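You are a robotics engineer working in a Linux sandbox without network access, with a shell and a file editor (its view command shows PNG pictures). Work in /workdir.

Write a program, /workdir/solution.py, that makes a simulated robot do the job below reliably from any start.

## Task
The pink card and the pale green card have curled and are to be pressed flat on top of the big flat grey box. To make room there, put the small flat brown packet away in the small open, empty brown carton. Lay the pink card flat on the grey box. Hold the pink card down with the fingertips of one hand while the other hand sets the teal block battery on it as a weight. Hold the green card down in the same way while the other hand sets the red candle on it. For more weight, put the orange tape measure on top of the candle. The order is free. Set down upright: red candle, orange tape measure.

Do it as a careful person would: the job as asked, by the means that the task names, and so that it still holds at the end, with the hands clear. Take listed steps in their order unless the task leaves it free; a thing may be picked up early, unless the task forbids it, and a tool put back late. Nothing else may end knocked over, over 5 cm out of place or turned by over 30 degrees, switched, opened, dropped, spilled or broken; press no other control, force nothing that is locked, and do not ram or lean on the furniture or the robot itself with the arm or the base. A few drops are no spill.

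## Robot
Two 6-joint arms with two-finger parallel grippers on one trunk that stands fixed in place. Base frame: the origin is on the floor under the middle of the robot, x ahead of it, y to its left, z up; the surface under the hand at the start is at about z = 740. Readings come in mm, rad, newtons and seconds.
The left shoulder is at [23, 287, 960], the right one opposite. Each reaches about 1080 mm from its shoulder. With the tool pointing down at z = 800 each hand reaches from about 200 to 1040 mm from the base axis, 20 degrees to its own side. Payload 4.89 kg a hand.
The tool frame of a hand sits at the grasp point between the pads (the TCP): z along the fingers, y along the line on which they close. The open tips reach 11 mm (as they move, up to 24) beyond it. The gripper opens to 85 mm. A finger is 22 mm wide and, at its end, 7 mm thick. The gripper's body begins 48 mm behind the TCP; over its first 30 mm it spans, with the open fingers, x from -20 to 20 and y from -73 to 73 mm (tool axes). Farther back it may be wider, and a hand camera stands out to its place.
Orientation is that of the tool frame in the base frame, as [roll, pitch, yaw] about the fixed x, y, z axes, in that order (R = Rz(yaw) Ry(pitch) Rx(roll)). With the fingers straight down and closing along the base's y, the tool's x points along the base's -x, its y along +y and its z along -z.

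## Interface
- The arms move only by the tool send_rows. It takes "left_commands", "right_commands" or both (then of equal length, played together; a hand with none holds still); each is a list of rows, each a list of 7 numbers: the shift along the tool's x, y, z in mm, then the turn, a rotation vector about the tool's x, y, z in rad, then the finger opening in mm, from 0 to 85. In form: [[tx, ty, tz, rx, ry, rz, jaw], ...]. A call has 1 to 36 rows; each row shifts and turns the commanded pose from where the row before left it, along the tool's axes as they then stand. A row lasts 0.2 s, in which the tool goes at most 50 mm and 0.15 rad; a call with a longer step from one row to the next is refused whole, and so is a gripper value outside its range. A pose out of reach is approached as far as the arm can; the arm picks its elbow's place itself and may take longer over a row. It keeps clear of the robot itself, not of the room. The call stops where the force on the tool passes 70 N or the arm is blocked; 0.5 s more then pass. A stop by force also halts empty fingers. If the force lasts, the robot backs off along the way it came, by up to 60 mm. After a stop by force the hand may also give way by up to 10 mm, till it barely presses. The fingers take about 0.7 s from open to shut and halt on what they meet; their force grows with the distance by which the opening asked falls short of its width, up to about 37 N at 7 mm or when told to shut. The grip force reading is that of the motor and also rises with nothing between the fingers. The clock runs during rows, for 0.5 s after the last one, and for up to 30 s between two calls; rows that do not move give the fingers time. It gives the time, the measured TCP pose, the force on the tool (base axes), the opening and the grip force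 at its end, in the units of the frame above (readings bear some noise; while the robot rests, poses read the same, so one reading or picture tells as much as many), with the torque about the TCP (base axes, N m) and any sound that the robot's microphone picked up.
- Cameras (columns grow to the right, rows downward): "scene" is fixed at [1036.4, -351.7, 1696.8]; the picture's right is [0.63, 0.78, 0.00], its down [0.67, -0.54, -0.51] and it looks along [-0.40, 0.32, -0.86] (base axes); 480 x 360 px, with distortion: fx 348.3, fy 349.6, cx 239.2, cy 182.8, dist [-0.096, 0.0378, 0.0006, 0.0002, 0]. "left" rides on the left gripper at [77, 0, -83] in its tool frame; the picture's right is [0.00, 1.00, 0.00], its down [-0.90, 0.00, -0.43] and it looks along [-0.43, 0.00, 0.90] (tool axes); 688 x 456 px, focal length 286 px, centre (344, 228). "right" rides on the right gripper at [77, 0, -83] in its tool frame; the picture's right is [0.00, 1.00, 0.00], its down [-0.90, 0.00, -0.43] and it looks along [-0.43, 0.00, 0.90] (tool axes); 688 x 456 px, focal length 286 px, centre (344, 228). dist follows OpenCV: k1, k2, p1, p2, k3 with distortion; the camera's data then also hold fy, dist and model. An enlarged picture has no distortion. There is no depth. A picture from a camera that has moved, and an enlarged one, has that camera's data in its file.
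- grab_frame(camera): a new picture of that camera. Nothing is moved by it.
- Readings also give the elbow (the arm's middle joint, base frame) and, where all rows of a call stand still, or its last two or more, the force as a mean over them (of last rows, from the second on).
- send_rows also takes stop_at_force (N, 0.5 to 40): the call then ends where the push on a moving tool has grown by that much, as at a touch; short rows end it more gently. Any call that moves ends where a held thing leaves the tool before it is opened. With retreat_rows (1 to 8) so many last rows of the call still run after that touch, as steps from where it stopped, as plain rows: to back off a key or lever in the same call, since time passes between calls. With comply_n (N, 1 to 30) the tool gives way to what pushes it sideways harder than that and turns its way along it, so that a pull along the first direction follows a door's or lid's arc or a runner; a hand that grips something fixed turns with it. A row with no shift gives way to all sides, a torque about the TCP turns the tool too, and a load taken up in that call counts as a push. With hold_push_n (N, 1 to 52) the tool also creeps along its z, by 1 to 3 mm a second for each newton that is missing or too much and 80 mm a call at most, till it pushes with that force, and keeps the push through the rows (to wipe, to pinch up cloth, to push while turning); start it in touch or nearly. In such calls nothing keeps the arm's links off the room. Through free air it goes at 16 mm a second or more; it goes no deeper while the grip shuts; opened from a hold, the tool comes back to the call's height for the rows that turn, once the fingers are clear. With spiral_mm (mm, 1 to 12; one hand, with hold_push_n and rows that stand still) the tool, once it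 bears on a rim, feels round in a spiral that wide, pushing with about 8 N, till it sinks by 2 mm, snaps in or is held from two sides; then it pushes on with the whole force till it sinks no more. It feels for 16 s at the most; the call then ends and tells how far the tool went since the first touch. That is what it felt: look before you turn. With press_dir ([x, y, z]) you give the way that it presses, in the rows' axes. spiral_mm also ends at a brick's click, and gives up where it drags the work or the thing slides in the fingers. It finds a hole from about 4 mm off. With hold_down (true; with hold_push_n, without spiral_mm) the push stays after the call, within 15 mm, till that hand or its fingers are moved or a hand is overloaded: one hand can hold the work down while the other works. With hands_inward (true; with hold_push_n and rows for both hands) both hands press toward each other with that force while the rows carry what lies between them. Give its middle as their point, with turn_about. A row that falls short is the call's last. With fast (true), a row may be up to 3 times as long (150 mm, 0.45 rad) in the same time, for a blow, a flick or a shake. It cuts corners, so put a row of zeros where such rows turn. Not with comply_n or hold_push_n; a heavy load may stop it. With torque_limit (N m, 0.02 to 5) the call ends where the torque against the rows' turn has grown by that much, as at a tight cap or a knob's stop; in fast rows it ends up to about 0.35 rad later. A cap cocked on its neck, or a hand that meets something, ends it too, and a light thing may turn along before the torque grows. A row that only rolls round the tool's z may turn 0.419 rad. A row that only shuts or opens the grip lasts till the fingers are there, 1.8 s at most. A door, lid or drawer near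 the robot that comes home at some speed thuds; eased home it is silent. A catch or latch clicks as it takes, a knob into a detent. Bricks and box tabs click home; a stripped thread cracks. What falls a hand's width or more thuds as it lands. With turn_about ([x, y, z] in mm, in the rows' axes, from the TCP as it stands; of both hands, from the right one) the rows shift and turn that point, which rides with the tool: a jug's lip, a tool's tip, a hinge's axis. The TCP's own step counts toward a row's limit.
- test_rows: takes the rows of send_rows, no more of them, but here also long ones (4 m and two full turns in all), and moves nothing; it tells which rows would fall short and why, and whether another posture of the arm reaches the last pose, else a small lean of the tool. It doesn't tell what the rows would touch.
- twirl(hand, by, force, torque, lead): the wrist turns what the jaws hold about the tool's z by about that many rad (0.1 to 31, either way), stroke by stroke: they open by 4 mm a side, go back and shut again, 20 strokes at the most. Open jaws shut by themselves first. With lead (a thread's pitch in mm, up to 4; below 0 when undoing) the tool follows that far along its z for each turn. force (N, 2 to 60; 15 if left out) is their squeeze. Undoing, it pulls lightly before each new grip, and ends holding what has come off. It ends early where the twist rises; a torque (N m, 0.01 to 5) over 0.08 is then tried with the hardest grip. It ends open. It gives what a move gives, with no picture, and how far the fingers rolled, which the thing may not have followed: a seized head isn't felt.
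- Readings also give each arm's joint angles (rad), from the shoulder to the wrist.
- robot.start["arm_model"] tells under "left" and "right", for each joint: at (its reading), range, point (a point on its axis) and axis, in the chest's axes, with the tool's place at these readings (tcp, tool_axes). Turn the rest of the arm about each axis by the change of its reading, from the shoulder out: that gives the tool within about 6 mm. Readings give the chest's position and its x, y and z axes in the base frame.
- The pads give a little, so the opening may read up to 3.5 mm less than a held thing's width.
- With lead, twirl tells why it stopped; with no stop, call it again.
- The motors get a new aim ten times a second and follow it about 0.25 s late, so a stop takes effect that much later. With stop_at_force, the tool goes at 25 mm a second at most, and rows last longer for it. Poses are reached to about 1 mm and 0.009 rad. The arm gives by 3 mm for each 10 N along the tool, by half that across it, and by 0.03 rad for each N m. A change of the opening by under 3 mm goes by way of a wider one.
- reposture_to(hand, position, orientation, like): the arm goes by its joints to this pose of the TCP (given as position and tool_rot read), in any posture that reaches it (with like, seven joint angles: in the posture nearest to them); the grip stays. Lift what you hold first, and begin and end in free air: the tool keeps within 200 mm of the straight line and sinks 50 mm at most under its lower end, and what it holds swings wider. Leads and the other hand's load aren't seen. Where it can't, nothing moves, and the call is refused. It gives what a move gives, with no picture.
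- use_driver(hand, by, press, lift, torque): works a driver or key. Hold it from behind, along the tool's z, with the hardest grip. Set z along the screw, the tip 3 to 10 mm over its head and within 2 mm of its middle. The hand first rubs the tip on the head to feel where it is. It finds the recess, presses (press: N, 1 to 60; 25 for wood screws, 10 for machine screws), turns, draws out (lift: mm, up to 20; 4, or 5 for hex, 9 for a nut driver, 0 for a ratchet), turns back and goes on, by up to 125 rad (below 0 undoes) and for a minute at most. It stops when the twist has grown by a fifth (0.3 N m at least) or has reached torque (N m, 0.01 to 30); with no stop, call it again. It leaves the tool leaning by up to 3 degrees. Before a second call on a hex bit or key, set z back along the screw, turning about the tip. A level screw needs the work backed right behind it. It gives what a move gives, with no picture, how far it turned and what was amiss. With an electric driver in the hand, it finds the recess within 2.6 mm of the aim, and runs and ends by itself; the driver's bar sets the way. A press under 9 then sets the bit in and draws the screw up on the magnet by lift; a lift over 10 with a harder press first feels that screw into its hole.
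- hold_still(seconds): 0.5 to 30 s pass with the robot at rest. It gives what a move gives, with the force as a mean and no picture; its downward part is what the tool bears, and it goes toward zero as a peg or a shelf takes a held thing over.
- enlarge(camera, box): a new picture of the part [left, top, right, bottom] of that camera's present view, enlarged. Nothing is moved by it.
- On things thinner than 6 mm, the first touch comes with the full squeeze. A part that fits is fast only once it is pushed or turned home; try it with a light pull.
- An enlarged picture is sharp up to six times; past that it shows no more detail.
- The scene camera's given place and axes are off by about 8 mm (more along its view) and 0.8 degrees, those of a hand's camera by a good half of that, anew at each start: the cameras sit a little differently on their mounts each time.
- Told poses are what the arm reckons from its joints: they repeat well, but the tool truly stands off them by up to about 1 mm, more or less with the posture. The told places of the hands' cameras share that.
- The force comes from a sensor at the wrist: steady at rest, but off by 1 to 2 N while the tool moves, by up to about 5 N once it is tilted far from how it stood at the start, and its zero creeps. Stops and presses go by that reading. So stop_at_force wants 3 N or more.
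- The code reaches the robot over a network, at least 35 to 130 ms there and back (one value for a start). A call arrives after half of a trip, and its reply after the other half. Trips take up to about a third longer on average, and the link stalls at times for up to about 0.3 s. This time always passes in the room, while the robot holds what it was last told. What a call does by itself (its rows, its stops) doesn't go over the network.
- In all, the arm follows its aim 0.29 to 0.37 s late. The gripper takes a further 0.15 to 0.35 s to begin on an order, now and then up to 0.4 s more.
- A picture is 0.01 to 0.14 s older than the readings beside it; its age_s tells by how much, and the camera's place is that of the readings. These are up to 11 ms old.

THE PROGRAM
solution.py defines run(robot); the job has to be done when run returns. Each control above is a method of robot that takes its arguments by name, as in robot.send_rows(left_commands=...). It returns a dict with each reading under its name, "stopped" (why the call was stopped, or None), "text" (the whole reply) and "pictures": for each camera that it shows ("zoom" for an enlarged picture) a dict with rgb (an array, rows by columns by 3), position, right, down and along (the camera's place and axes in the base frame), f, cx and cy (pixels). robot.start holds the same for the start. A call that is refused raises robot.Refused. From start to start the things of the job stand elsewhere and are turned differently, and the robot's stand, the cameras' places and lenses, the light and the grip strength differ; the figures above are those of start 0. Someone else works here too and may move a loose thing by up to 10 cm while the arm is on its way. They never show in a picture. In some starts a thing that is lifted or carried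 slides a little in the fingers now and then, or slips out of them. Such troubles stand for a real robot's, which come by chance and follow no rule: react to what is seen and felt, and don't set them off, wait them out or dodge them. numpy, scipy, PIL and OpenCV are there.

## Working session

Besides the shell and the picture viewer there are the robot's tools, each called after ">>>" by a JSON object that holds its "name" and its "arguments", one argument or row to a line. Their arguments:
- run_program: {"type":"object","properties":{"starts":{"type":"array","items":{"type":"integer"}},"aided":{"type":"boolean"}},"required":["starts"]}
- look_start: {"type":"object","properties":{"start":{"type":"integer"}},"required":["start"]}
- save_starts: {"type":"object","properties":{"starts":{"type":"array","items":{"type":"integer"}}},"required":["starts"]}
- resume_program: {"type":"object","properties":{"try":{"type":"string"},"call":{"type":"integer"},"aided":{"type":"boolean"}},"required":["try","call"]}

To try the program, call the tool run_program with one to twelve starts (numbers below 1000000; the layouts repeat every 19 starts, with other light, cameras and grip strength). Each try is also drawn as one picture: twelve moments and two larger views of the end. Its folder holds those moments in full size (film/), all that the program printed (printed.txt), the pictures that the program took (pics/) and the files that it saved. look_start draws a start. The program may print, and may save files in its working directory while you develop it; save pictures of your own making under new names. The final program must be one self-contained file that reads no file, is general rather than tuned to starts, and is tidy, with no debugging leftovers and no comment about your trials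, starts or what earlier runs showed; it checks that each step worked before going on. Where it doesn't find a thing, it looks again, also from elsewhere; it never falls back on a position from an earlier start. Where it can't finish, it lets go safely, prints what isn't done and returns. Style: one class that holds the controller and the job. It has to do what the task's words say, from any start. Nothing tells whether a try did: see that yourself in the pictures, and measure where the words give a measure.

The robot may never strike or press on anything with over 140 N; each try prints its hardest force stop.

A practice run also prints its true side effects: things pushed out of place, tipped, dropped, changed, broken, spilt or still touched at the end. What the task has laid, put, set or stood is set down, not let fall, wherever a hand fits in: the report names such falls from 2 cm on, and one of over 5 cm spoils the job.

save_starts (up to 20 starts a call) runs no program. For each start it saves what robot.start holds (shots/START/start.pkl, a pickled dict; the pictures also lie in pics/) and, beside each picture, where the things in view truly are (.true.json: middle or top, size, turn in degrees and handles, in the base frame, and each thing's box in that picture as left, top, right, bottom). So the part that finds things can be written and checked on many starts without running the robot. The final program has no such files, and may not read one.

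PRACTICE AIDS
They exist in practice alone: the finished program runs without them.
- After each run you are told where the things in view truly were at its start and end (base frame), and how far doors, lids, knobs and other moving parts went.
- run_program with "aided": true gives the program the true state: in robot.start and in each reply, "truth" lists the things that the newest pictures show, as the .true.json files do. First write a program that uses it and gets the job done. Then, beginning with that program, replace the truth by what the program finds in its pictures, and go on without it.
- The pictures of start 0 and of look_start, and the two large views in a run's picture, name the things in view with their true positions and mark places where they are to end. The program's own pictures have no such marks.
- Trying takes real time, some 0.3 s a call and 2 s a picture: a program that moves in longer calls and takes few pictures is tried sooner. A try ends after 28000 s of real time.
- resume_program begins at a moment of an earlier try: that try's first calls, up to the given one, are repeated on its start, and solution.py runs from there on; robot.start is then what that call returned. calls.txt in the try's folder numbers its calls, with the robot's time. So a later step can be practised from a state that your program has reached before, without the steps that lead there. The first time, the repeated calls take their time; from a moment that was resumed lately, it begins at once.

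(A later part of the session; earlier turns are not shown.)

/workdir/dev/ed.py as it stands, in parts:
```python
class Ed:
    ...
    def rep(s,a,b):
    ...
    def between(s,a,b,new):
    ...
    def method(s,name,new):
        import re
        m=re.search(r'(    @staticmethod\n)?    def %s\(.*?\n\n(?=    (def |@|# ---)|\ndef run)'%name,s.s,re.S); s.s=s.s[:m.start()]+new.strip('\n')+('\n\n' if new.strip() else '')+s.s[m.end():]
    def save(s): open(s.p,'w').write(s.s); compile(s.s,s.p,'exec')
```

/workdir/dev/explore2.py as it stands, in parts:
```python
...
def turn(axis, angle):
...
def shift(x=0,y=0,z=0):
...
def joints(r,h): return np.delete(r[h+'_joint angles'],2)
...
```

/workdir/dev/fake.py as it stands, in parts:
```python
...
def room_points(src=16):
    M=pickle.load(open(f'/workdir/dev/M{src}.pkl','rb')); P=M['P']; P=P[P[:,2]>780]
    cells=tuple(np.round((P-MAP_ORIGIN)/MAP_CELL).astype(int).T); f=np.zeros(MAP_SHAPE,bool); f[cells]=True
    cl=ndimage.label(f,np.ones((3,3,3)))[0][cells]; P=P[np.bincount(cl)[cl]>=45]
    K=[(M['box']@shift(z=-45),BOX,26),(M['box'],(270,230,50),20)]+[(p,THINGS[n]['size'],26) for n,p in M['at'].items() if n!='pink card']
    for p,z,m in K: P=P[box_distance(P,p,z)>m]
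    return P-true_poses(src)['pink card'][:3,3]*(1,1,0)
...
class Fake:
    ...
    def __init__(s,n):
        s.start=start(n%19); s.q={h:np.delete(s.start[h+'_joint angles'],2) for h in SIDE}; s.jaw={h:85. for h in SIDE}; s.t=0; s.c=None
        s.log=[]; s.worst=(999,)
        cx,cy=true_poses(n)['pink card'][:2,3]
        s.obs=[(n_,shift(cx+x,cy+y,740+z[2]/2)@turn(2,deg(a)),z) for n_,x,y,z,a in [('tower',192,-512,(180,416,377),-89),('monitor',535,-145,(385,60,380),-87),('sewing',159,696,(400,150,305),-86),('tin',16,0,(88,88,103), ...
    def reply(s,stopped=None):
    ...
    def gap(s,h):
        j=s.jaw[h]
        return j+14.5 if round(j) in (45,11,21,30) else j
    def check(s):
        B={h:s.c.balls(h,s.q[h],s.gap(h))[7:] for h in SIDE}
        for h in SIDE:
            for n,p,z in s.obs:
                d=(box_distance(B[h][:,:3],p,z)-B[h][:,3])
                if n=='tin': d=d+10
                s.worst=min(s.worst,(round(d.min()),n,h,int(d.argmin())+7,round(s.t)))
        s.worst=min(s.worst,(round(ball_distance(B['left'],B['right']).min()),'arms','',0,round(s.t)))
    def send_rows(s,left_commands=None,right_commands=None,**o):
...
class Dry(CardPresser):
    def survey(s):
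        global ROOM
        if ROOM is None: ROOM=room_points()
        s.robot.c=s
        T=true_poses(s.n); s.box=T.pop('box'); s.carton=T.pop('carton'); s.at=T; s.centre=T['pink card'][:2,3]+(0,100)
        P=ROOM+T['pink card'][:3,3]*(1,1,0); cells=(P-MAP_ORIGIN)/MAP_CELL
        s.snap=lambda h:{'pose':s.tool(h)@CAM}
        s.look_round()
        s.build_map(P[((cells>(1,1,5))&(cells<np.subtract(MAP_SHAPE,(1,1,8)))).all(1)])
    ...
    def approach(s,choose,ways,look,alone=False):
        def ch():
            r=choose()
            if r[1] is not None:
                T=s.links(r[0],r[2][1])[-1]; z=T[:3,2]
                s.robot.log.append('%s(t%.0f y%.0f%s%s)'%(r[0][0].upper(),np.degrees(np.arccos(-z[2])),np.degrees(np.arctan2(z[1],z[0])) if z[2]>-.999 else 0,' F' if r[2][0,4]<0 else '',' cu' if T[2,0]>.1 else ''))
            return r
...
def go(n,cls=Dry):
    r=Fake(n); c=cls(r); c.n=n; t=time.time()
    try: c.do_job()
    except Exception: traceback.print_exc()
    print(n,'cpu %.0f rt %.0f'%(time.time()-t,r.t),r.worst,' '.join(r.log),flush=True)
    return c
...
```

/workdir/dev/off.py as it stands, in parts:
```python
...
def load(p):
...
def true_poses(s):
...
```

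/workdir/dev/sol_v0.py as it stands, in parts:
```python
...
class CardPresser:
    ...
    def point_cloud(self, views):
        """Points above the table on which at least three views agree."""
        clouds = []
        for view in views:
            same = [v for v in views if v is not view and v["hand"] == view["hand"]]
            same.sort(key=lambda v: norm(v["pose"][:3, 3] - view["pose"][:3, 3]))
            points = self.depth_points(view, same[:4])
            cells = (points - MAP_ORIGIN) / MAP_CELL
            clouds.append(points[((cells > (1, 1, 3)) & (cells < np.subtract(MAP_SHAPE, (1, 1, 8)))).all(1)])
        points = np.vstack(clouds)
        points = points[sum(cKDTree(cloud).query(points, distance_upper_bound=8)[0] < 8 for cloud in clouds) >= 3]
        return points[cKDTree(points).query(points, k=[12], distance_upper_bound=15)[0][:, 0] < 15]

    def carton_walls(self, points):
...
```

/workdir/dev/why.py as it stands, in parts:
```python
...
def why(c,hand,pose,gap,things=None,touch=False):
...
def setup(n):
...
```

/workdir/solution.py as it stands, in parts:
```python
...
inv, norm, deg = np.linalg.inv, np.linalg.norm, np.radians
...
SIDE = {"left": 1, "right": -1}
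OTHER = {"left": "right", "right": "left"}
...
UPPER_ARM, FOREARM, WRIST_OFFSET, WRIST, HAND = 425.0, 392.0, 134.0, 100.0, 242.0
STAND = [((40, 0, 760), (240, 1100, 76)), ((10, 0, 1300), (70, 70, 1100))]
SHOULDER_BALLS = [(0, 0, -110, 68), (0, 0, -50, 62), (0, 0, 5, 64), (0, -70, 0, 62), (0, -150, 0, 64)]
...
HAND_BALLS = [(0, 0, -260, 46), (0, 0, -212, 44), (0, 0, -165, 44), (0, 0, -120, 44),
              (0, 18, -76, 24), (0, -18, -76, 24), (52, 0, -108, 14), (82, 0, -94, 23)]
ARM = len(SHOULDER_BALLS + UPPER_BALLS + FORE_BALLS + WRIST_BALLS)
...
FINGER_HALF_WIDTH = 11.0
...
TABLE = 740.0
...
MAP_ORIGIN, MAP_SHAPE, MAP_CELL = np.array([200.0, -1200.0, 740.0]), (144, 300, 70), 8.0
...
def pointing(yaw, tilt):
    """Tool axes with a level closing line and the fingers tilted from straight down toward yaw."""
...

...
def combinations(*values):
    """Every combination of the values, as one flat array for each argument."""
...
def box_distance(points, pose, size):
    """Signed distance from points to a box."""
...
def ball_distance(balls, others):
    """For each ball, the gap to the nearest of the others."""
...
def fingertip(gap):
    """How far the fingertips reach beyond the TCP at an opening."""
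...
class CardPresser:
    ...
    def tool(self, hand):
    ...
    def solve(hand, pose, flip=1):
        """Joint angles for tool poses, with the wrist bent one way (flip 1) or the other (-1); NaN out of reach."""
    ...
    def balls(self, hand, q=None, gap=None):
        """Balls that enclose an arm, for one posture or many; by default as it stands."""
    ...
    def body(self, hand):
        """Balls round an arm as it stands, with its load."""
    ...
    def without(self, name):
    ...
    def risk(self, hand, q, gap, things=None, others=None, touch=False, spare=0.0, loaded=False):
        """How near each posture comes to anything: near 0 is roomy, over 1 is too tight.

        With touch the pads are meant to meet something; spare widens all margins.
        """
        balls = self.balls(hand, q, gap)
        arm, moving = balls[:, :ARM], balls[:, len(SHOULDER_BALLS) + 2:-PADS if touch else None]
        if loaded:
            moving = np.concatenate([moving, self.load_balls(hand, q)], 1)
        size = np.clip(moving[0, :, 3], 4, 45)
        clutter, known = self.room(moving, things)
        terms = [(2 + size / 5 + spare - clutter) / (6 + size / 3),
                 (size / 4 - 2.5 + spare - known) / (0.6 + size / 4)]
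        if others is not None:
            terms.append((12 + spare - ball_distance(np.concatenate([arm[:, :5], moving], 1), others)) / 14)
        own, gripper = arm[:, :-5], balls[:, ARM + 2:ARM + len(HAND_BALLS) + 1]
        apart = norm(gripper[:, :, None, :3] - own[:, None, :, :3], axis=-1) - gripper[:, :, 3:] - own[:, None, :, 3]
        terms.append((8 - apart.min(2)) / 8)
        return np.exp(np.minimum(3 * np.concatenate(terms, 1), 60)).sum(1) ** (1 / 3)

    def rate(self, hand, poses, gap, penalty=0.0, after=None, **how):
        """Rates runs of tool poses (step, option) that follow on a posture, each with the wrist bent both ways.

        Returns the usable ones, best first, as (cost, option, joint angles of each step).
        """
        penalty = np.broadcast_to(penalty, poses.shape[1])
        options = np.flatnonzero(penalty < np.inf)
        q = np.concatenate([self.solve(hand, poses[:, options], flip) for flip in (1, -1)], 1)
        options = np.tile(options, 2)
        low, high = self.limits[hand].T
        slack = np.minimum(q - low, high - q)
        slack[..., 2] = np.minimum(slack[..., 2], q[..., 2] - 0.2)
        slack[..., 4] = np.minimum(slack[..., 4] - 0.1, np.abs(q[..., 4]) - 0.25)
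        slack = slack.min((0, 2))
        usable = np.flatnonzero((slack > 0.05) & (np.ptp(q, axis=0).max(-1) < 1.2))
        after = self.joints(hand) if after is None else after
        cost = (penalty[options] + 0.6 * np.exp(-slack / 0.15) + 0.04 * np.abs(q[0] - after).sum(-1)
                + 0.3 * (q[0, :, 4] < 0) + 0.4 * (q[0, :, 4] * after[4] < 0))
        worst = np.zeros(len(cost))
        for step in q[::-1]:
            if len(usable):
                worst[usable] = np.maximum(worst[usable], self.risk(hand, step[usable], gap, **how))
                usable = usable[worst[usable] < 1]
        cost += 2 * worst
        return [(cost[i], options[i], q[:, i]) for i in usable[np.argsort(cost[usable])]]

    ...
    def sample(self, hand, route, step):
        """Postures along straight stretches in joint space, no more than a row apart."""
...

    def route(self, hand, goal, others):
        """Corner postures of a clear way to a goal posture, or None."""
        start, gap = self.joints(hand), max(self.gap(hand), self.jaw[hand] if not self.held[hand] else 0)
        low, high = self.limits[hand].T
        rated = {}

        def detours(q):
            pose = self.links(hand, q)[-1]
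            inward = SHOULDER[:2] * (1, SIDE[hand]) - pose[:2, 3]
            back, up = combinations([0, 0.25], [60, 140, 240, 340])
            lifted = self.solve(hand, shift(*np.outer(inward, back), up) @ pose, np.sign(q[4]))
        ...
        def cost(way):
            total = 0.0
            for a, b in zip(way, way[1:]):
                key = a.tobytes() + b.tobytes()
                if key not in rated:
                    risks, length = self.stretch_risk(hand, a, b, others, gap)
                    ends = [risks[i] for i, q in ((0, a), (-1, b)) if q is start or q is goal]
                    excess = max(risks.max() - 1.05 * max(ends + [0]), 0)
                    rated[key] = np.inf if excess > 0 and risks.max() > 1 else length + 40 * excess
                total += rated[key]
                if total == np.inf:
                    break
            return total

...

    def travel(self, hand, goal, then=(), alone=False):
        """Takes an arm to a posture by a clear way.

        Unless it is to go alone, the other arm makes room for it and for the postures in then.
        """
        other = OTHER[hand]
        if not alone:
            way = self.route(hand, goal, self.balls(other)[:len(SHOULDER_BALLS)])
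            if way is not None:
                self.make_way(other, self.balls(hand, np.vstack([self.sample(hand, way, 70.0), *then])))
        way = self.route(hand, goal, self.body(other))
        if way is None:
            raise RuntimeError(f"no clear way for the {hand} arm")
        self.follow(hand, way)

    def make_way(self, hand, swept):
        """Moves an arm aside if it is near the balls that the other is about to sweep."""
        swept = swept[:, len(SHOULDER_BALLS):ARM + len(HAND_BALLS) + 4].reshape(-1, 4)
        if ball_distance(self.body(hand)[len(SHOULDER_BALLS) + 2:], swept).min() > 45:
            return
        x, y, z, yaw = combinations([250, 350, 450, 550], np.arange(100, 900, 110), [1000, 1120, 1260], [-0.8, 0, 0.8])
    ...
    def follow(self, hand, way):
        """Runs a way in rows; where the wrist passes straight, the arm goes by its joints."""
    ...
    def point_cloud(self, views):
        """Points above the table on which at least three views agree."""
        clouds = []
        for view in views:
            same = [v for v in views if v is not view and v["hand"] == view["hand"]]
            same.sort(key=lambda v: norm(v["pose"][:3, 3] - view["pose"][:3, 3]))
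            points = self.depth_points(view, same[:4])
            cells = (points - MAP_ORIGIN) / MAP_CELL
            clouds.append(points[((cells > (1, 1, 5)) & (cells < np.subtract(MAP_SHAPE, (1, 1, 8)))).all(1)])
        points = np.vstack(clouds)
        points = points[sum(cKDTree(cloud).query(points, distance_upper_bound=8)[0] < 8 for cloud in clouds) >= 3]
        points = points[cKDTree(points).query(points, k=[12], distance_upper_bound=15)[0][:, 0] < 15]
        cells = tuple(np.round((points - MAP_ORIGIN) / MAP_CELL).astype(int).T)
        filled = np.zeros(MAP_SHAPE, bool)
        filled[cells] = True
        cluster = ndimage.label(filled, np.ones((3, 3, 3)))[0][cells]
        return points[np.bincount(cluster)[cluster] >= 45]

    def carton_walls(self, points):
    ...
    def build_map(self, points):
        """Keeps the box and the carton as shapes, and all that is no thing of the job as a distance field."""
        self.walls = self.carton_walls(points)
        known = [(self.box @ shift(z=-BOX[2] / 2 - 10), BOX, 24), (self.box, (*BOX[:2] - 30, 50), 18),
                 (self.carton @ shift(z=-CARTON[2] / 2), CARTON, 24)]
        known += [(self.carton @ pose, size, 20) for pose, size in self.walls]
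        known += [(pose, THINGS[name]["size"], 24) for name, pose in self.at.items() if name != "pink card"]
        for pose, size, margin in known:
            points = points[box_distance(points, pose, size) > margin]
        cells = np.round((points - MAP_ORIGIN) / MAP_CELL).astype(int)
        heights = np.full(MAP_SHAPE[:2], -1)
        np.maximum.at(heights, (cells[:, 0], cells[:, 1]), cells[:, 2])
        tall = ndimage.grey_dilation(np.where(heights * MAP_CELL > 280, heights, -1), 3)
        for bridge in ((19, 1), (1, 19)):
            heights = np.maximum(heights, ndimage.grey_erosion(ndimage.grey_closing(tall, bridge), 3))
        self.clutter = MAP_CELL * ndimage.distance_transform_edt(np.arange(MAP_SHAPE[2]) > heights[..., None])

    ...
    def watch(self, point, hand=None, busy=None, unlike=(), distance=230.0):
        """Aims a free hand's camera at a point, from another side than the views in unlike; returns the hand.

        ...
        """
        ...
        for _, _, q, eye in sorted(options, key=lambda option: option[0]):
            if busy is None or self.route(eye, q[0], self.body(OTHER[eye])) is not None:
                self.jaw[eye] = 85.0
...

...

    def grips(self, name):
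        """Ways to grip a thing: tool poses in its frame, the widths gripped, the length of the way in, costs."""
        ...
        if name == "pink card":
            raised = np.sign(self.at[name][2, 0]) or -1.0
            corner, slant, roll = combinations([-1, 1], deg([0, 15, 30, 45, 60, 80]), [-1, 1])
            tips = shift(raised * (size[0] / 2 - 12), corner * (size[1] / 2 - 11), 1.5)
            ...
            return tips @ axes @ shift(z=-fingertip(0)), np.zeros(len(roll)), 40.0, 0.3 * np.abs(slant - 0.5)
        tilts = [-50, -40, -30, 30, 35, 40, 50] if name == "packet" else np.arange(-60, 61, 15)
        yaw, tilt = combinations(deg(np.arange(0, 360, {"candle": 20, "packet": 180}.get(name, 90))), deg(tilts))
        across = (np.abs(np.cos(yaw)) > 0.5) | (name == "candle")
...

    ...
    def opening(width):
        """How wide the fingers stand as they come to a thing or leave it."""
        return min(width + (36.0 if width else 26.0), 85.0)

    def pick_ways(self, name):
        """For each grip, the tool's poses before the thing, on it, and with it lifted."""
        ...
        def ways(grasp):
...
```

View /workdir/dev/b.png

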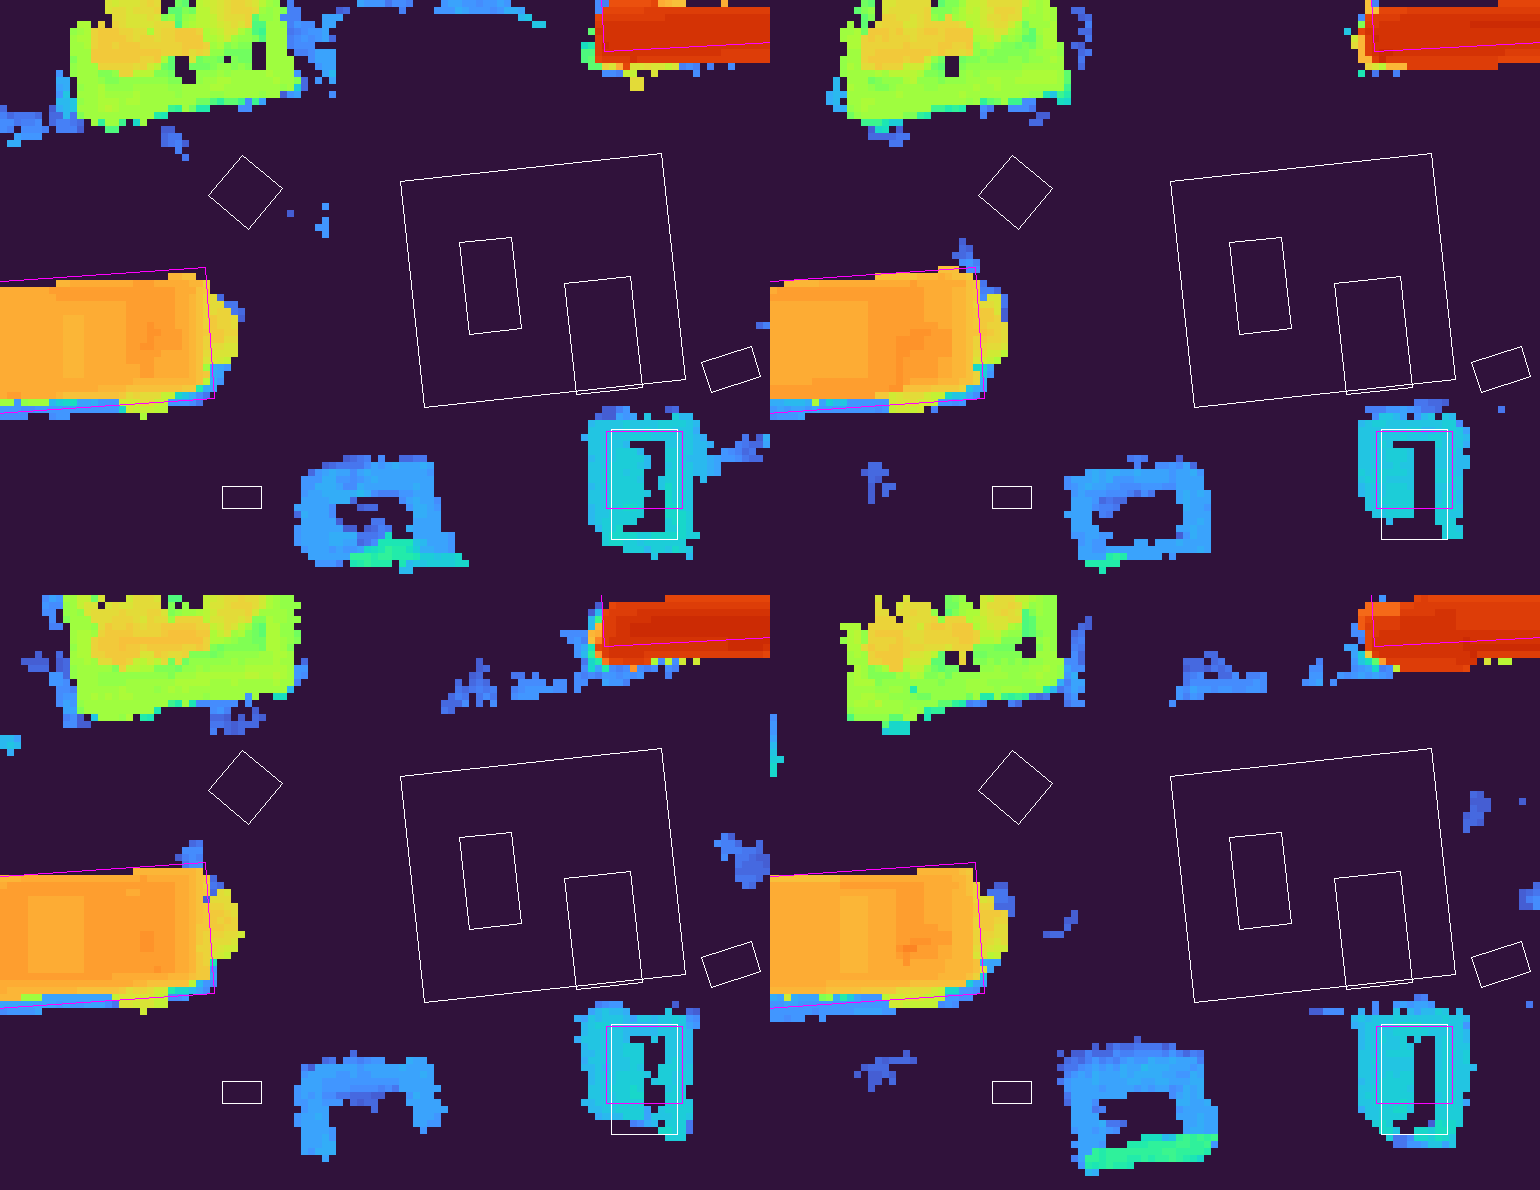

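```bash
cd /workdir/dev && python3 - <<'E'
from ed import *
e=Ed()
e.rep('(70, 70, 1100)','(50, 50, 1100)')
e.rep('''        points = points[cKDTree(points).query(points, k=[12], distance_upper_bound=15)[0][:, 0] < 15]
        cells = tuple(np.round((points - MAP_ORIGIN) / MAP_CELL).astype(int).T)
        filled = np.zeros(MAP_SHAPE, bool)
        filled[cells] = True
        cluster = ndimage.label(filled, np.ones((3, 3, 3)))[0][cells]
        return points[np.bincount(cluster)[cluster] >= 45]
''','''        return points[cKDTree(points).query(points, k=[12], distance_upper_bound=15)[0][:, 0] < 15]
''')
e.rep('''        for pose, size, margin in known:
            points = points[box_distance(points, pose, size) > margin]
        cells = np.round((points - MAP_ORIGIN) / MAP_CELL).astype(int)
''','''        if "pink card" in self.at:
            known.append((self.at["pink card"] @ shift(self.raised_end() * 75), (30, 120, 160), 16))
        for pose, size, margin in known:
            points = points[box_distance(points, pose, size) > margin]
        cells = np.round((points - MAP_ORIGIN) / MAP_CELL).astype(int)
        filled = np.zeros(MAP_SHAPE, bool)
        filled[tuple(cells.T)] = True
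        cluster = ndimage.label(filled, np.ones((3, 3, 3)))[0][tuple(cells.T)]
        cells = cells[np.bincount(cluster)[cluster] >= np.where(points[:, 2] > TABLE + 130, 45, 500)]
''')
e.rep("terms = [(2 + size / 5 + spare - clutter)","terms = [(size / 8 + spare - clutter)")
e.rep("        cost += 2 * worst\n","        cost += 2 * worst * (1 + worst)\n")
e.rep('''    def grips(self, name):''','''    def raised_end(self):
        """Which way along the pink card its higher end lies."""
        return 1.0 if self.at["pink card"][2, 0] > 0 else -1.0

    def grips(self, name):''')
e.rep("raised = np.sign(self.at[name][2, 0]) or -1.0","raised = self.raised_end()")
e.rep("deg([0, 15, 30, 45, 60, 80])","deg(np.arange(0, 81, 5))")
e.rep("np.arange(-60, 61, 15)\n","np.arange(-60, 61, 7.5)\n")
e.rep('{"candle": 20,','{"candle": 10,')
e.save()
E
cat > all.sh <<'E'
cd /workdir/dev; export OMP_NUM_THREADS=1
(python3 fake.py 0 1 2 3 4 5 6 7 8 9 > o1.txt 2>&1 & SRC=11 python3 fake.py 10 11 12 13 14 15 16 17 18 > o2.txt 2>&1; wait; cat o1.txt o2.txt)
E
sed -i 's/if ROOM is None: ROOM=room_points()/if ROOM is None: ROOM=room_points(int(__import__("os").environ.get("SRC",16)))/; s/np.arccos(-z\[2\])/np.arccos(min(1,-z[2]))/' fake.py; bash all.sh
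```

```text
no clear way for the left arm
no clear way for the left arm
0 cpu 7 rt 125 (24, 'sewing', 'right', 31, 109) R(t30 y-3 cu) R(t36 y-143) L(t85 y-30 F) REPOSTURE L(t66 y-18 F) R(t8 y-145) REPOSTURE L(t45 y14) L(t45 y14)
1 cpu 5 rt 204 (4, 'sewing', 'left', 43, 109) L(t40 y3 cu) L(t27 y-120) R(t86 y-45) R(t66 y-72) L(t8 y-86) R(t30 y126) L(t7 y-39) R(t0 y0) L(t45 y3) R(t0 y0) R(t7 y-120 cu) R(t7 y-72 cu)
2 cpu 6 rt 229 (-9, 'sewing', 'left', 51, 214) L(t40 y90 cu) L(t27 y-120) L(t85 y-25 F) REPOSTURE L(t66 y-10 F) L(t8 y-90) REPOSTURE R(t30 y17) L(t8 y-163) R(t8 y72) L(t30 y-105) R(t7 y80) R(t8 y-24) R(t8 y-15)
3 cpu 5 rt 217 (18, 'sewing', 'left', 43, 126) L(t30 y83 cu) L(t33 y-136) L(t85 y-25 F) REPOSTURE L(t66 y-17 F) L(t8 y-2) REPOSTURE R(t30 y160) L(t8 y10) R(t30 y69) L(t45 y-112 cu) R(t30 y68) R(t0 y0) R(t0 y0)
4 cpu 4 rt 212 (4, 'sewing', 'left', 40, 110) L(t40 y-2 cu) L(t27 y-120) R(t86 y-45) R(t66 y-77) L(t0 y0) R(t45 y121) L(t0 y0) R(t30 y74) L(t30 y-152) R(t30 y8) R(t0 y0) R(t0 y0)
there is no clear way to move the tape measure
there is no clear way to move the tape measure
5 cpu 6 rt 188 (12, 'sewing', 'left', 54, 114) R(t30 y-3 cu) R(t33 y-136) L(t85 y-25 F) REPOSTURE L(t66 y-28 F) L(t23 y11) REPOSTURE R(t45 y104) L(t22 y-31) R(t15 y131) L(t30 y-48) R(t15 y152)
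6 cpu 6 rt 232 (6, 'arms', '', 0, 216) R(t30 y-4 cu) R(t33 y-136) L(t85 y-25 F) REPOSTURE L(t66 y-14 F) L(t15 y-76) REPOSTURE R(t30 y43) L(t15 y-152) R(t0 y0) L(t45 y-139) R(t0 y0) R(t0 y0) R(t0 y0)
7 cpu 6 rt 226 (-13, 'arms', '', 0, 214) L(t40 y80 cu) L(t27 y-120) L(t85 y-30 F) REPOSTURE L(t66 y-40 F) L(t15 y-90) REPOSTURE R(t45 y112) L(t15 y-23) R(t7 y67) L(t45 y-160) R(t8 y50) R(t0 y0) R(t0 y0)
there is no clear way to move the candle
there is no clear way to move the candle
8 cpu 3 rt 140 (11, 'sewing', 'left', 31, 131) L(t30 y101 cu) L(t23 y180) L(t89 y70) L(t66 y126) L(t15 y-90) R(t30 y24) L(t15 y-126)
9 cpu 5 rt 225 (-1, 'sewing', 'left', 31, 150) R(t30 y89 cu) R(t36 y-143) L(t85 y-30 F) REPOSTURE L(t66 y14 F) L(t7 y-90) REPOSTURE R(t30 y46) L(t8 y-134) L(t15 y142 cu) R(t45 y74) L(t15 y-86 cu) R(t0 y0) R(t0 y0)
10 cpu 6 rt 215 (9, 'sewing', 'left', 31, 114) L(t30 y103 cu) L(t33 y-136) L(t89 y70) L(t66 y83) L(t15 y-90) R(t30 y-4) L(t15 y-169) L(t38 y41 cu) R(t30 y58) L(t38 y-92 cu) R(t8 y-111 cu) R(t7 y-17 cu)
there is no clear way to move the candle
there is no clear way to move the candle
11 cpu 4 rt 156 (16, 'sewing', 'left', 40, 126) R(t30 y86 cu) R(t33 y-136) L(t85 y-30 F) REPOSTURE L(t66 y11 F) L(t7 y-90) REPOSTURE R(t30 y43) L(t7 y-137)
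12 cpu 5 rt 218 (16, 'sewing', 'left', 41, 115) R(t30 y6 cu) R(t33 y-136) L(t85 y-30 F) REPOSTURE L(t66 y-24 F) L(t15 y-90) REPOSTURE R(t30 y8) L(t15 y-172) L(t52 y100 cu) R(t30 y156) L(t53 y-4 cu) R(t0 y0) R(t0 y0)
13 cpu 6 rt 225 (8, 'sewing', 'left', 31, 135) R(t30 y96 cu) R(t33 y-136) L(t85 y-25 F) REPOSTURE L(t66 y-19 F) L(t0 y0) REPOSTURE R(t45 y-7) L(t0 y0) L(t38 y112 cu) R(t45 y66) L(t38 y-54 cu) R(t30 y-74 cu) R(t30 y36 cu)
14 cpu 5 rt 208 (-7, 'sewing', 'left', 19, 197) R(t30 y-81 cu) R(t23 y180) R(t89 y70) R(t66 y-101) L(t15 y-90) R(t60 y112 cu) L(t15 y-23) R(t30 y71) L(t45 y-21) R(t30 y124) R(t8 y-105 cu) R(t7 y-66 cu)
15 cpu 5 rt 220 (16, 'sewing', 'left', 41, 114) R(t30 y-10 cu) R(t33 y-136) L(t85 y-30 F) REPOSTURE L(t66 y-25 F) L(t15 y-90) REPOSTURE R(t30 y7) L(t15 y-173) R(t30 y61) L(t30 y-55) R(t30 y155) R(t15 y11) R(t15 y35)
16 cpu 5 rt 209 (7, 'sewing', 'left', 40, 107) R(t30 y87 cu) R(t18 y180) R(t86 y-45) R(t66 y-48) L(t7 y-90) R(t30 y30) L(t7 y180) R(t7 y96) L(t30 y-138) R(t7 y57) L(t15 y-174) L(t15 y-138)
no clear way for the right arm
no clear way for the right arm
17 cpu 6 rt 197 (-38, 'arms', '', 0, 181) R(t30 y-87 cu) R(t33 y-136) L(t85 y-30 F) REPOSTURE L(t66 y-27 F) R(t8 y-90) L(t30 y-160) REPOSTURE R(t8 y5) R(t8 y65) L(t30 y-117) R(t8 y78) L(t30 y-117) R(t8 y78)
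18 cpu 5 rt 230 (-5, 'sewing', 'left', 31, 147) R(t30 y-1 cu) R(t33 y-136) L(t85 y-30 F) REPOSTURE L(t66 y-16 F) L(t8 y-84) REPOSTURE R(t30 y16) L(t7 y-164) R(t8 y33) L(t30 y-151) R(t8 y9) R(t0 y0) R(t0 y0)
```

```bash
cd /workdir/dev && cat > best.py <<'E'
from why import *
import fake
def best(c,name,hands=SIDE,top=2):
    G,W,_,pen=c.grips(name); ways=c.pick_ways(name)
    for h in hands:
      for f in (1,-1):
        q=c.solve(h,ways,f); low,high=c.limits[h].T
        ok=np.flatnonzero(np.isfinite(q).all((0,2))&(np.minimum(q-low,high-q).min((0,2))>0.05))
        if not len(ok): continue
        r=np.array([c.risk(h,s[ok],85,c.without(name)) for s in q])
        for j in np.argsort(r.max(0))[:top]:
            i=ok[j]; k=r[:,j].argmax(); z=ways[1,i][:3,2]
            print(c.n,h,f,'t%.0f y%.0f'%(np.degrees(np.arccos(min(1,-z[2]))),np.degrees(np.arctan2(z[1],z[0]))),'cu' if ways[1,i][2,0]>0 else '  ',k,why(c,h,ways[k,i],85,c.without(name)).split('|')[f<0])
if __name__=='__main__':
  for n,name,src in ((5,'tape measure',16),(8,'candle',8),(11,'candle',11)):
    fake.ROOM=room_points(src)
    c=setup(n); c.at.pop('packet'); best(c,name)
E
python3 best.py
```

```text
5 left 1 t45 y-83 cu 1 q[0.49 1.35 0.61 2.48 0.95 2.36] slack 0.58 risk 13.71 clutter#-2 30 known#19 -8 
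5 left 1 t30 y-83 cu 1 q[0.54 1.42 0.31 2.07 1.17 2.3 ] slack 0.27 risk 22.94 clutter#-12 68 known#18 -10 
5 right 1 t15 y7    1 q[-0.01  0.74  1.64  2.63  1.54 -0.13] slack 1.22 risk 4.78 clutter#-5 37 known#11 -5 
5 right 1 t8 y7    1 q[-0.    0.76  1.53  2.42  1.55 -0.12] slack 1.20 risk 6.34 clutter#-5 40 known#11 -6 
5 right -1 t30 y7 cu 1  q[-0.02  0.9   1.15 -0.57 -1.5  -0.13] slack 0.58 risk 3.03 clutter#-5 27 known#19 -3
5 right -1 t23 y7 cu 1  q[-0.02  0.98  0.98 -0.79 -1.52 -0.13] slack 0.36 risk 3.48 clutter#-5 31 known#19 -4
8 left 1 t60 y107 cu 1 q[-0.41  1.11  1.21  2.51  2.61 -1.8 ] slack 0.36 risk 0.71 clutter#28 7 known#-2 19 
8 left 1 t52 y107 cu 1 q[-0.44  1.06  1.22  2.46  2.47 -1.8 ] slack 0.49 risk 0.74 clutter#28 6 known#-2 52 
8 left -1 t60 y87 cu 1  q[-0.44  1.23  0.69 -0.53 -2.44  0.75] slack 0.53 risk 1.64 clutter#25 -0 known#0 54
8 left -1 t52 y87 cu 1  q[-0.47  1.25  0.59 -0.72 -2.33  0.82] slack 0.43 risk 1.65 clutter#25 -0 known#3 72
11 left 1 t38 y108 cu 1 q[ 0.09  0.94  1.19  1.84  2.17 -1.08] slack 0.80 risk 1.46 clutter#-6 3 known#3 15 
11 left 1 t38 y118 cu 0 q[ 0.12  1.    0.86  1.45  2.09 -0.85] slack 0.83 risk 1.50 clutter#16 1 known#5 52 
11 left -1 t38 y58 cu 1  q[ 0.08  1.08  0.89 -0.83 -2.14  0.99] slack 0.32 risk 1.00 clutter#-7 11 known#3 18
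11 left -1 t38 y58    1  q[ 0.08  1.08  0.89 -0.83 -2.14 -2.15] slack 0.32 risk 1.09 clutter#-7 11 known#7 6
11 right 1 t45 y38    0 q[0.72 1.21 0.81 2.8  1.61 0.04] slack 0.74 risk 0.75 clutter#11 5 known#21 17 
11 right 1 t45 y48    1 q[ 0.68  1.5   0.35  2.62  1.46 -0.11] slack 0.31 risk 0.78 clutter#-9 41 known#3 13 
```

```bash
cd /workdir/dev && python3 - <<'E'
from why import *
ims=[]
for src in (8,11):
    M=pickle.load(open(f'/workdir/dev/M{src}.pkl','rb')); P=M['P']; P=P[P[:,2]>780]
    a=true_poses(src)['pink card'][:3,3]*(1,1,0); P=P-a+(435,-100,0)
    cells=np.round((P-MAP_ORIGIN)/MAP_CELL).astype(int); cells=cells[((cells>0)&(cells<MAP_SHAPE)).all(1)]
    g=np.zeros(MAP_SHAPE); np.add.at(g,tuple(cells.T),1)
    d=ndimage.uniform_filter(g,3)*27
    for th in (0,40,90):
        ok=(g>0)&(d>=np.where(np.arange(70)<17,th,0))
        H=(ok*np.arange(70)).max(2)*8.
        im=cv2.applyColorMap(np.clip(H/450*255,0,255).astype(np.uint8),cv2.COLORMAP_TURBO)[::-1,::-1]
        k=4; im=cv2.resize(im,None,fx=k,fy=k,interpolation=cv2.INTER_NEAREST)
        ims.append(im[45*k:130*k,85*k:215*k])
cv2.imwrite('b.png',np.vstack([np.hstack(ims[i:i+3]) for i in (0,3)]))
E
```

```text
(no output)
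```

View /workdir/dev/b.png

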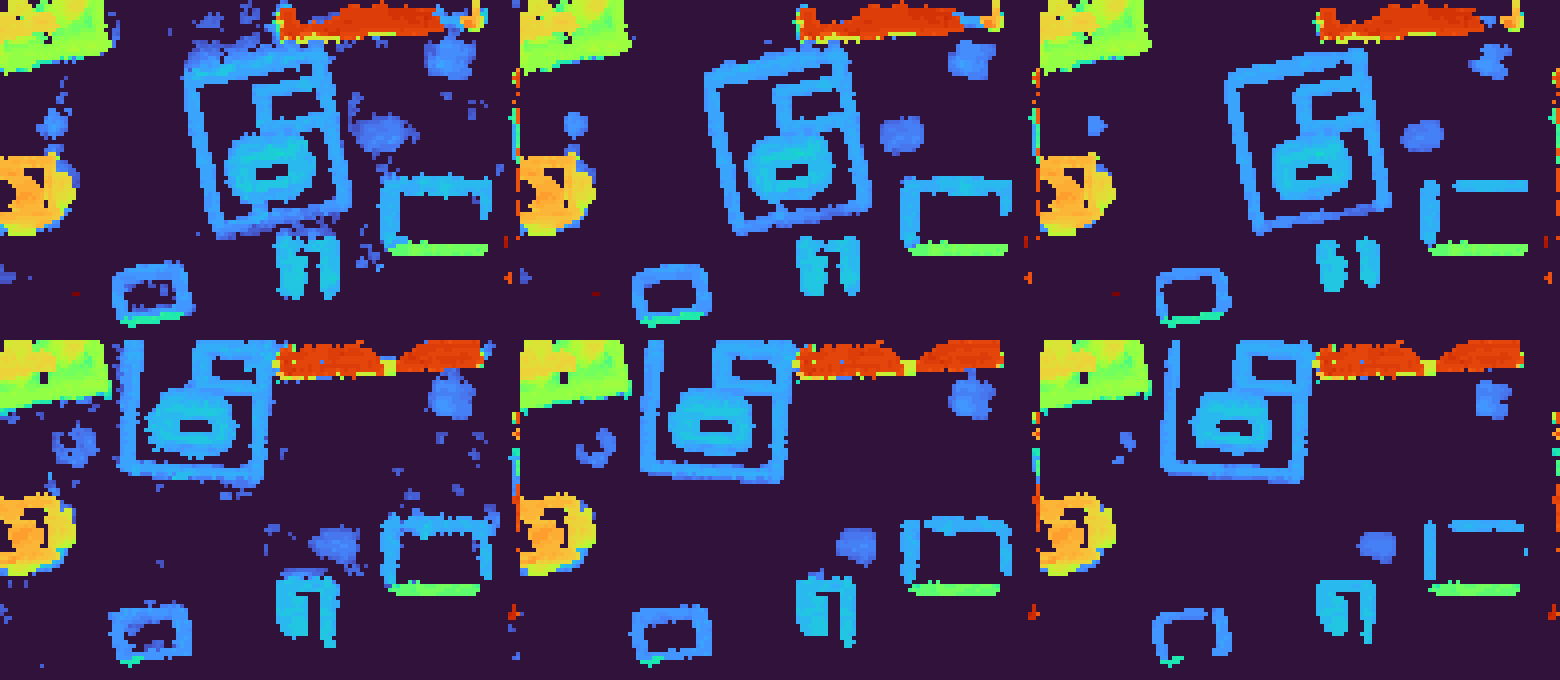

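```bash
cd /workdir/dev && python3 - <<'E'
from ed import *
e=Ed()
e.between('''        cells = np.round((points - MAP_ORIGIN) / MAP_CELL).astype(int)
        filled''','''        heights = np.full''','''        cells = np.round((points - MAP_ORIGIN) / MAP_CELL).astype(int)
        count = np.zeros(MAP_SHAPE)
        np.add.at(count, tuple(cells.T), 1)
        low = np.arange(MAP_SHAPE[2]) * MAP_CELL < 135
        count[low & (27 * ndimage.uniform_filter(count, 3) < 55)] = 0
        cluster = ndimage.label(count, np.ones((3, 3, 3)))[0]
        weight = np.bincount(cluster.ravel(), count.ravel())
        cells = np.argwhere(weight[cluster] >= np.where(low, 200, 45))
''')
e.between('''        tilts = [-50''','''    @staticmethod
    def opening''','''        tilts = [-50, -40, -30, 30, 35, 40, 50] if name == "packet" else np.arange(-60, 61, 7.5)
        yaws = np.arange(0, 360, {"candle": 10, "packet": 180}.get(name, 90))
        yaw, tilt, higher = combinations(deg(yaws), deg(tilts), [4, 14, 22] if size[2] > 30 else [0])
        across = (np.abs(np.cos(yaw)) > 0.5) | (name == "candle")
        width, depth = np.where(across, size[1], size[0]), min(size[2] / 2, 12)
        height = np.maximum(3 + depth * np.cos(tilt) + FINGER_HALF_WIDTH * np.abs(np.sin(tilt)) - size[2] / 2, higher)
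        along = -30 * np.sign(tilt) * np.cos(yaw) * (name == "packet")
        poses = shift(along, 0, height) @ pointing(yaw, tilt) @ shift(z=depth - fingertip(width))
        return poses, width, 38 + 0.55 * size[2], 0.5 * np.abs(tilt) + 0.5 * ~across + (higher / 22) ** 2 / 2

''')
e.rep("return min(width + (36.0 if width else 26.0), 85.0)","return min(width + 25.0, 85.0)")
e.method('travel','''
    def travel(self, hand, goal, then=(), alone=False):
        """Takes an arm to a posture by a clear way.

        Unless it is to go alone, the other arm first makes room for it and for the postures in then.
        """
        other, needed = OTHER[hand], np.vstack([goal, *then])
        way = self.route(hand, goal) if alone or self.apart(hand, needed) > 35 else None
        for mover in () if alone else (other, hand, other):
            if way is None:
                self.make_way(mover, needed if mover == other else None)
                way = self.route(hand, goal) if self.apart(hand, needed) > 20 else None
        if way is None:
            raise RuntimeError(f"no clear way for the {hand} arm")
        self.follow(hand, way)

    def apart(self, hand, postures):
        """The least gap between an arm in these postures and the other as it stands."""
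        return ball_distance(self.balls(hand, postures, 85.0), self.body(OTHER[hand])).min()
''')
e.method('make_way','''
    def make_way(self, hand, needed=None):
        """Draws an arm back to its own side, well clear of the postures that the other needs."""
        other = OTHER[hand]
        x, y, z, yaw = combinations([280, 380, 480], np.arange(250, 800, 110), [1020, 1140, 1260], [-1.6, -0.8, 0, 0.8, 1.6])
        poses = turn(2, yaw) @ self.tool(hand) if self.held[hand] else pointing(yaw, 0)
        poses[:, :3, 3] = np.c_[x, SIDE[hand] * y, z]
        postures = [self.joints(other)] if needed is None else self.sample(other, [self.joints(other), *needed], 120.0)
        swept = self.balls(other, np.array(postures))[:, 7:ARM + len(HAND_BALLS) + 4].reshape(-1, 4)
        options = self.rate(hand, poses[None], self.gap(hand), np.abs(y - 450) / 1000, spare=25.0, loaded=bool(self.held[hand]))
        spots = [(cost + np.exp((60 - ball_distance(self.balls(hand, q[0])[7:], swept).min()) / 40), q[0])
                 for cost, _, q in options[:150]]
        for _, q in sorted(spots, key=lambda spot: spot[0])[:4]:
            way = self.route(hand, q)
            if way is not None:
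                self.follow(hand, way)
                return
''')
e.rep('''    def route(self, hand, goal, others):
        """Corner postures of a clear way to a goal posture, or None."""
''','''    def route(self, hand, goal):
        """Corner postures of a clear way to a goal posture, or None."""
        others = self.body(OTHER[hand])
''')
e.rep("self.route(eye, q[0], self.body(OTHER[eye]))","self.route(eye, q[0])")
e.rep('''                    excess = max(risks.max() - 1.05 * max(ends + [0]), 0)
''','''                    excess = max(risks.max() - 1.05 * max(ends + [0]), 0)
''')
e.rep("+ 0.3 * (q[0, :, 4] < 0) + 0.4 * (q[0, :, 4] * after[4] < 0))","+ 0.3 * (q[0, :, 4] < 0) + 0.4 * (q[0, :, 4] * after[4] < 0) + np.maximum(q[0, :, 0] - 0.5, 0))")
e.save()
s=open('fake.py').read()
s=s.replace("""        s.worst=min(s.worst,(round(ball_distance(B['left'],B['right']).min()),'arms','',0,round(s.t)))""",
"""        d=ball_distance(B['left'],B['right']).min()
        if d<s.arms[0]: s.arms=(round(d),round(s.t),[f.name for f in traceback.extract_stack()[3:-4]][-4:] if d<8 else '')""")
s=s.replace("s.worst=(999,)","s.worst=(999,); s.arms=(999,)").replace("r.worst,","r.worst,r.arms,").replace("('sewing',159,696,(400,150,305),-86)","('sewing',166,696,(400,126,305),-86)")
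s=s.replace("(45,11,21,30)","(45,11,21,30)")
s=s.replace("""    cells=tuple(np.round((P-MAP_ORIGIN)/MAP_CELL).astype(int).T); f=np.zeros(MAP_SHAPE,bool); f[cells]=True
    cl=ndimage.label(f,np.ones((3,3,3)))[0][cells]; P=P[np.bincount(cl)[cl]>=45]
""","")
open('fake.py','w').write(s)
E
bash all.sh
```

```text
0 cpu 7 rt 227 (16, 'sewing', 'left', 31, 145) (33, 192, '') R(t30 y-3 cu) R(t36 y-143) R(t84 y10 F) REPOSTURE R(t66 y7 F) L(t0 y0) REPOSTURE R(t45 y11) L(t0 y0) R(t23 y26) L(t30 y-138) R(t23 y12) R(t15 y72) R(t15 y87)
1 cpu 6 rt 198 (10, 'sewing', 'left', 31, 125) (34, 165, '') L(t40 y3 cu) L(t27 y-120) R(t90 y80) R(t66 y-97) L(t15 y-86) R(t30 y-28) L(t15 y-178) R(t8 y141) L(t30 y-147) R(t7 y18) R(t7 y-120 cu) R(t8 y-87 cu)
2 cpu 5 rt 224 (22, 'sewing', 'left', 43, 121) (31, 145, '') R(t30 y90 cu) R(t33 y-136) L(t86 y-45 F) REPOSTURE L(t66 y0 F) L(t8 y-90) REPOSTURE R(t30 y78) L(t8 y-132) R(t7 y72) L(t30 y-105) R(t7 y80) R(t8 y-24) R(t8 y-15)
3 cpu 5 rt 207 (28, 'tin', 'left', 54, 77) (26, 143, '') L(t30 y83 cu) L(t33 y-136) L(t87 y-50 F) REPOSTURE L(t66 y-12 F) L(t0 y0) REPOSTURE R(t45 y101) L(t0 y0) L(t45 y99 cu) R(t30 y53) L(t45 y-112 cu) R(t0 y0) R(t0 y0)
4 cpu 4 rt 204 (19, 'sewing', 'left', 57, 135) (31, 129, '') L(t40 y-2 cu) L(t27 y-120) R(t89 y75) R(t66 y148) L(t8 y-85) R(t30 y72) L(t8 y-108) R(t30 y74) L(t30 y-152) R(t30 y8) R(t0 y0) R(t0 y0)
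5 cpu 6 rt 226 (30, 'sewing', 'left', 43, 121) (23, 153, '') R(t30 y-3 cu) R(t33 y-136) R(t84 y20 F) REPOSTURE R(t66 y17 F) L(t23 y11) REPOSTURE R(t60 y85 cu) L(t23 y-35) R(t30 y121 cu) L(t45 y-63) R(t30 y142 cu) R(t0 y0) R(t0 y0)
6 cpu 5 rt 211 (21, 'sewing', 'left', 31, 141) (20, 146, '') R(t30 y-4 cu) R(t33 y-136) R(t85 y30 F) REPOSTURE R(t66 y41 F) L(t22 y-76) REPOSTURE R(t30 y69) L(t22 y-141) L(t0 y0) R(t45 y116) L(t0 y0) R(t0 y0) R(t0 y0)
7 cpu 6 rt 225 (17, 'sewing', 'left', 54, 214) (27, 190, '') R(t30 y80 cu) R(t33 y-136) L(t85 y-30 F) REPOSTURE L(t66 y-40 F) L(t7 y-90) REPOSTURE R(t60 y112 cu) L(t8 y-23) R(t7 y67) L(t45 y-160) R(t8 y50) R(t0 y0) R(t0 y0)
there is no clear way to move the candle
there is no clear way to move the candle
8 cpu 4 rt 142 (24, 'sewing', 'left', 31, 133) (30, 138, '') L(t30 y101 cu) L(t23 y180) L(t89 y70 cu) L(t66 y126) L(t15 y-90) R(t30 y24) L(t15 y-126)
9 cpu 5 rt 206 (25, 'tin', 'right', 51, 81) (31, 133, '') R(t30 y89 cu) R(t36 y-143) R(t90 y80) R(t66 y124) L(t7 y-90) R(t30 y43) L(t8 y-137) L(t15 y142 cu) R(t45 y74) L(t15 y-86 cu) R(t0 y0) R(t0 y0)
10 cpu 6 rt 216 (13, 'sewing', 'left', 45, 124) (24, 143, '') L(t30 y-77 cu) L(t33 y-136) L(t85 y-35 F) REPOSTURE L(t66 y-22 F) L(t15 y-90) REPOSTURE R(t30 y76) L(t15 y-149) L(t38 y41 cu) R(t30 y58) L(t38 y-92 cu) R(t8 y-111 cu) R(t8 y-17 cu)
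the left hand has no clear way to do its part
the left hand has no clear way to do its part
11 cpu 4 rt 205 (-3, 'sewing', 'left', 18, 166) (31, 155, '') R(t30 y86 cu) R(t33 y-136) L(t86 y-40 F) REPOSTURE L(t66 y1 F) L(t7 y-90) REPOSTURE R(t30 y44) L(t8 y-136) L(t38 y108 cu) R(t60 y11 F cu) REPOSTURE R(t60 y11 F cu)
12 cpu 5 rt 219 (-6, 'sewing', 'left', 31, 128) (30, 178, '') R(t30 y6 cu) R(t33 y-136) L(t86 y-40 F) REPOSTURE L(t66 y-19 F) L(t7 y-90) REPOSTURE R(t30 y24) L(t8 y-156) R(t37 y50 cu) L(t30 y-144) R(t38 y36 cu) R(t0 y0) R(t0 y0)
13 cpu 5 rt 233 (30, 'tin', 'left', 54, 79) (22, 194, '') R(t30 y96 cu) R(t33 y-136) L(t85 y-35 F) REPOSTURE L(t66 y-29 F) L(t0 y0) REPOSTURE R(t45 y9) L(t0 y0) L(t38 y102 cu) R(t45 y66) L(t38 y-49 cu) R(t30 y-74 cu) R(t30 y36 cu)
14 cpu 5 rt 223 (12, 'sewing', 'left', 19, 180) (28, 139, '') R(t30 y-81 cu) R(t23 y180) R(t89 y70) R(t66 y-101) L(t15 y-90) R(t60 y112 cu) L(t15 y-23) R(t30 y71) L(t30 y-126) R(t30 y79) R(t8 y-105 cu) R(t8 y-66 cu)
15 cpu 4 rt 208 (-3, 'sewing', 'left', 31, 127) (31, 133, '') R(t30 y-10 cu) R(t33 y-136) L(t86 y-40 F) REPOSTURE L(t66 y-20 F) L(t7 y-90) REPOSTURE R(t30 y23) L(t8 y-157) R(t30 y61) L(t30 y-175) R(t30 y-10) R(t15 y11) R(t15 y35)
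16 cpu 5 rt 226 (17, 'tower', 'right', 19, 52) (30, 149, '') R(t30 y87 cu) R(t18 y180) R(t90 y80) R(t58 y77) L(t15 y-90) R(t30 y25) L(t15 y175) R(t15 y66) L(t30 y-138) R(t15 y57) R(t30 y-174 cu) R(t30 y102 cu)
17 cpu 5 rt 216 (30, 'tin', 'left', 54, 75) (33, 130, '') R(t30 y-87 cu) R(t33 y-136) L(t86 y-40 F) REPOSTURE L(t66 y-37 F) L(t7 y-90) REPOSTURE R(t60 y126 cu) L(t8 y-9) R(t23 y125) L(t30 y-57) R(t23 y108) R(t0 y0) R(t0 y0)
18 cpu 4 rt 205 (0, 'sewing', 'left', 31, 128) (31, 133, '') R(t30 y-1 cu) R(t33 y-136) L(t86 y-40 F) REPOSTURE L(t66 y-26 F) L(t8 y-84) REPOSTURE R(t30 y17) L(t8 y-163) R(t8 y33) L(t30 y-151) R(t8 y9) R(t0 y0) R(t0 y0)
```

```bash
cd /workdir/dev && sed -i "s/s.worst=min(s.worst,(round(d.min()),n,h,int(d.argmin())+7,round(s.t)))/b=B[h][d.argmin()]; s.worst=min(s.worst,(round(d.min()),n,h,int(d.argmin())+7,round(s.t))+((b[:3].round().tolist(),round(float(s.c.room(b[None])[0][0])) if s.c.clutter is not None else 0,[f.name for f in traceback.extract_stack()[3:-3]][-4:]) if d.min()<8 else ()))/" fake.py && SRC=11 python3 fake.py 12 18 11 | cut -c1-260;  SRC=8 python3 fake.py 8
```

```text
12 cpu 5 rt 219 (-6, 'sewing', 'left', 31, 128, [558.0, 388.0, 1061.0], 15, ['approach', 'approach', 'travel', 'follow']) (30, 178, '') R(t30 y6 cu) R(t33 y-136) L(t86 y-40 F) REPOSTURE L(t66 y-19 F) L(t7 y-90) REPOSTURE R(t30 y24) L(t8 y-156) R(t37 y50 cu) L(
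18 cpu 4 rt 205 (0, 'sewing', 'left', 31, 128, [574.0, 398.0, 1068.0], 13, ['approach', 'approach', 'travel', 'follow']) (31, 133, '') R(t30 y-1 cu) R(t33 y-136) L(t86 y-40 F) REPOSTURE L(t66 y-26 F) L(t8 y-84) REPOSTURE R(t30 y17) L(t8 y-163) R(t8 y33) L(t30 
the left hand has no clear way to do its part
the left hand has no clear way to do its part
11 cpu 4 rt 205 (-3, 'sewing', 'left', 18, 166, [684.0, 360.0, 1051.0], 10, ['weight_card', 'take', 'line']) (31, 155, '') R(t30 y86 cu) R(t33 y-136) L(t86 y-40 F) REPOSTURE L(t66 y1 F) L(t7 y-90) REPOSTURE R(t30 y44) L(t8 y-136) L(t38 y108 cu) R(t60 y11 F cu)
there is no clear way to move the candle
there is no clear way to move the candle
8 cpu 4 rt 141 (-2, 'sewing', 'left', 26, 132, [556.0, 762.0, 1074.0], 11, ['approach', 'approach', 'travel', 'follow']) (31, 137, '') L(t30 y101 cu) L(t23 y180) L(t89 y70 cu) L(t66 y126) L(t45 y-90 cu) R(t30 y24) L(t45 y-126 cu)
```

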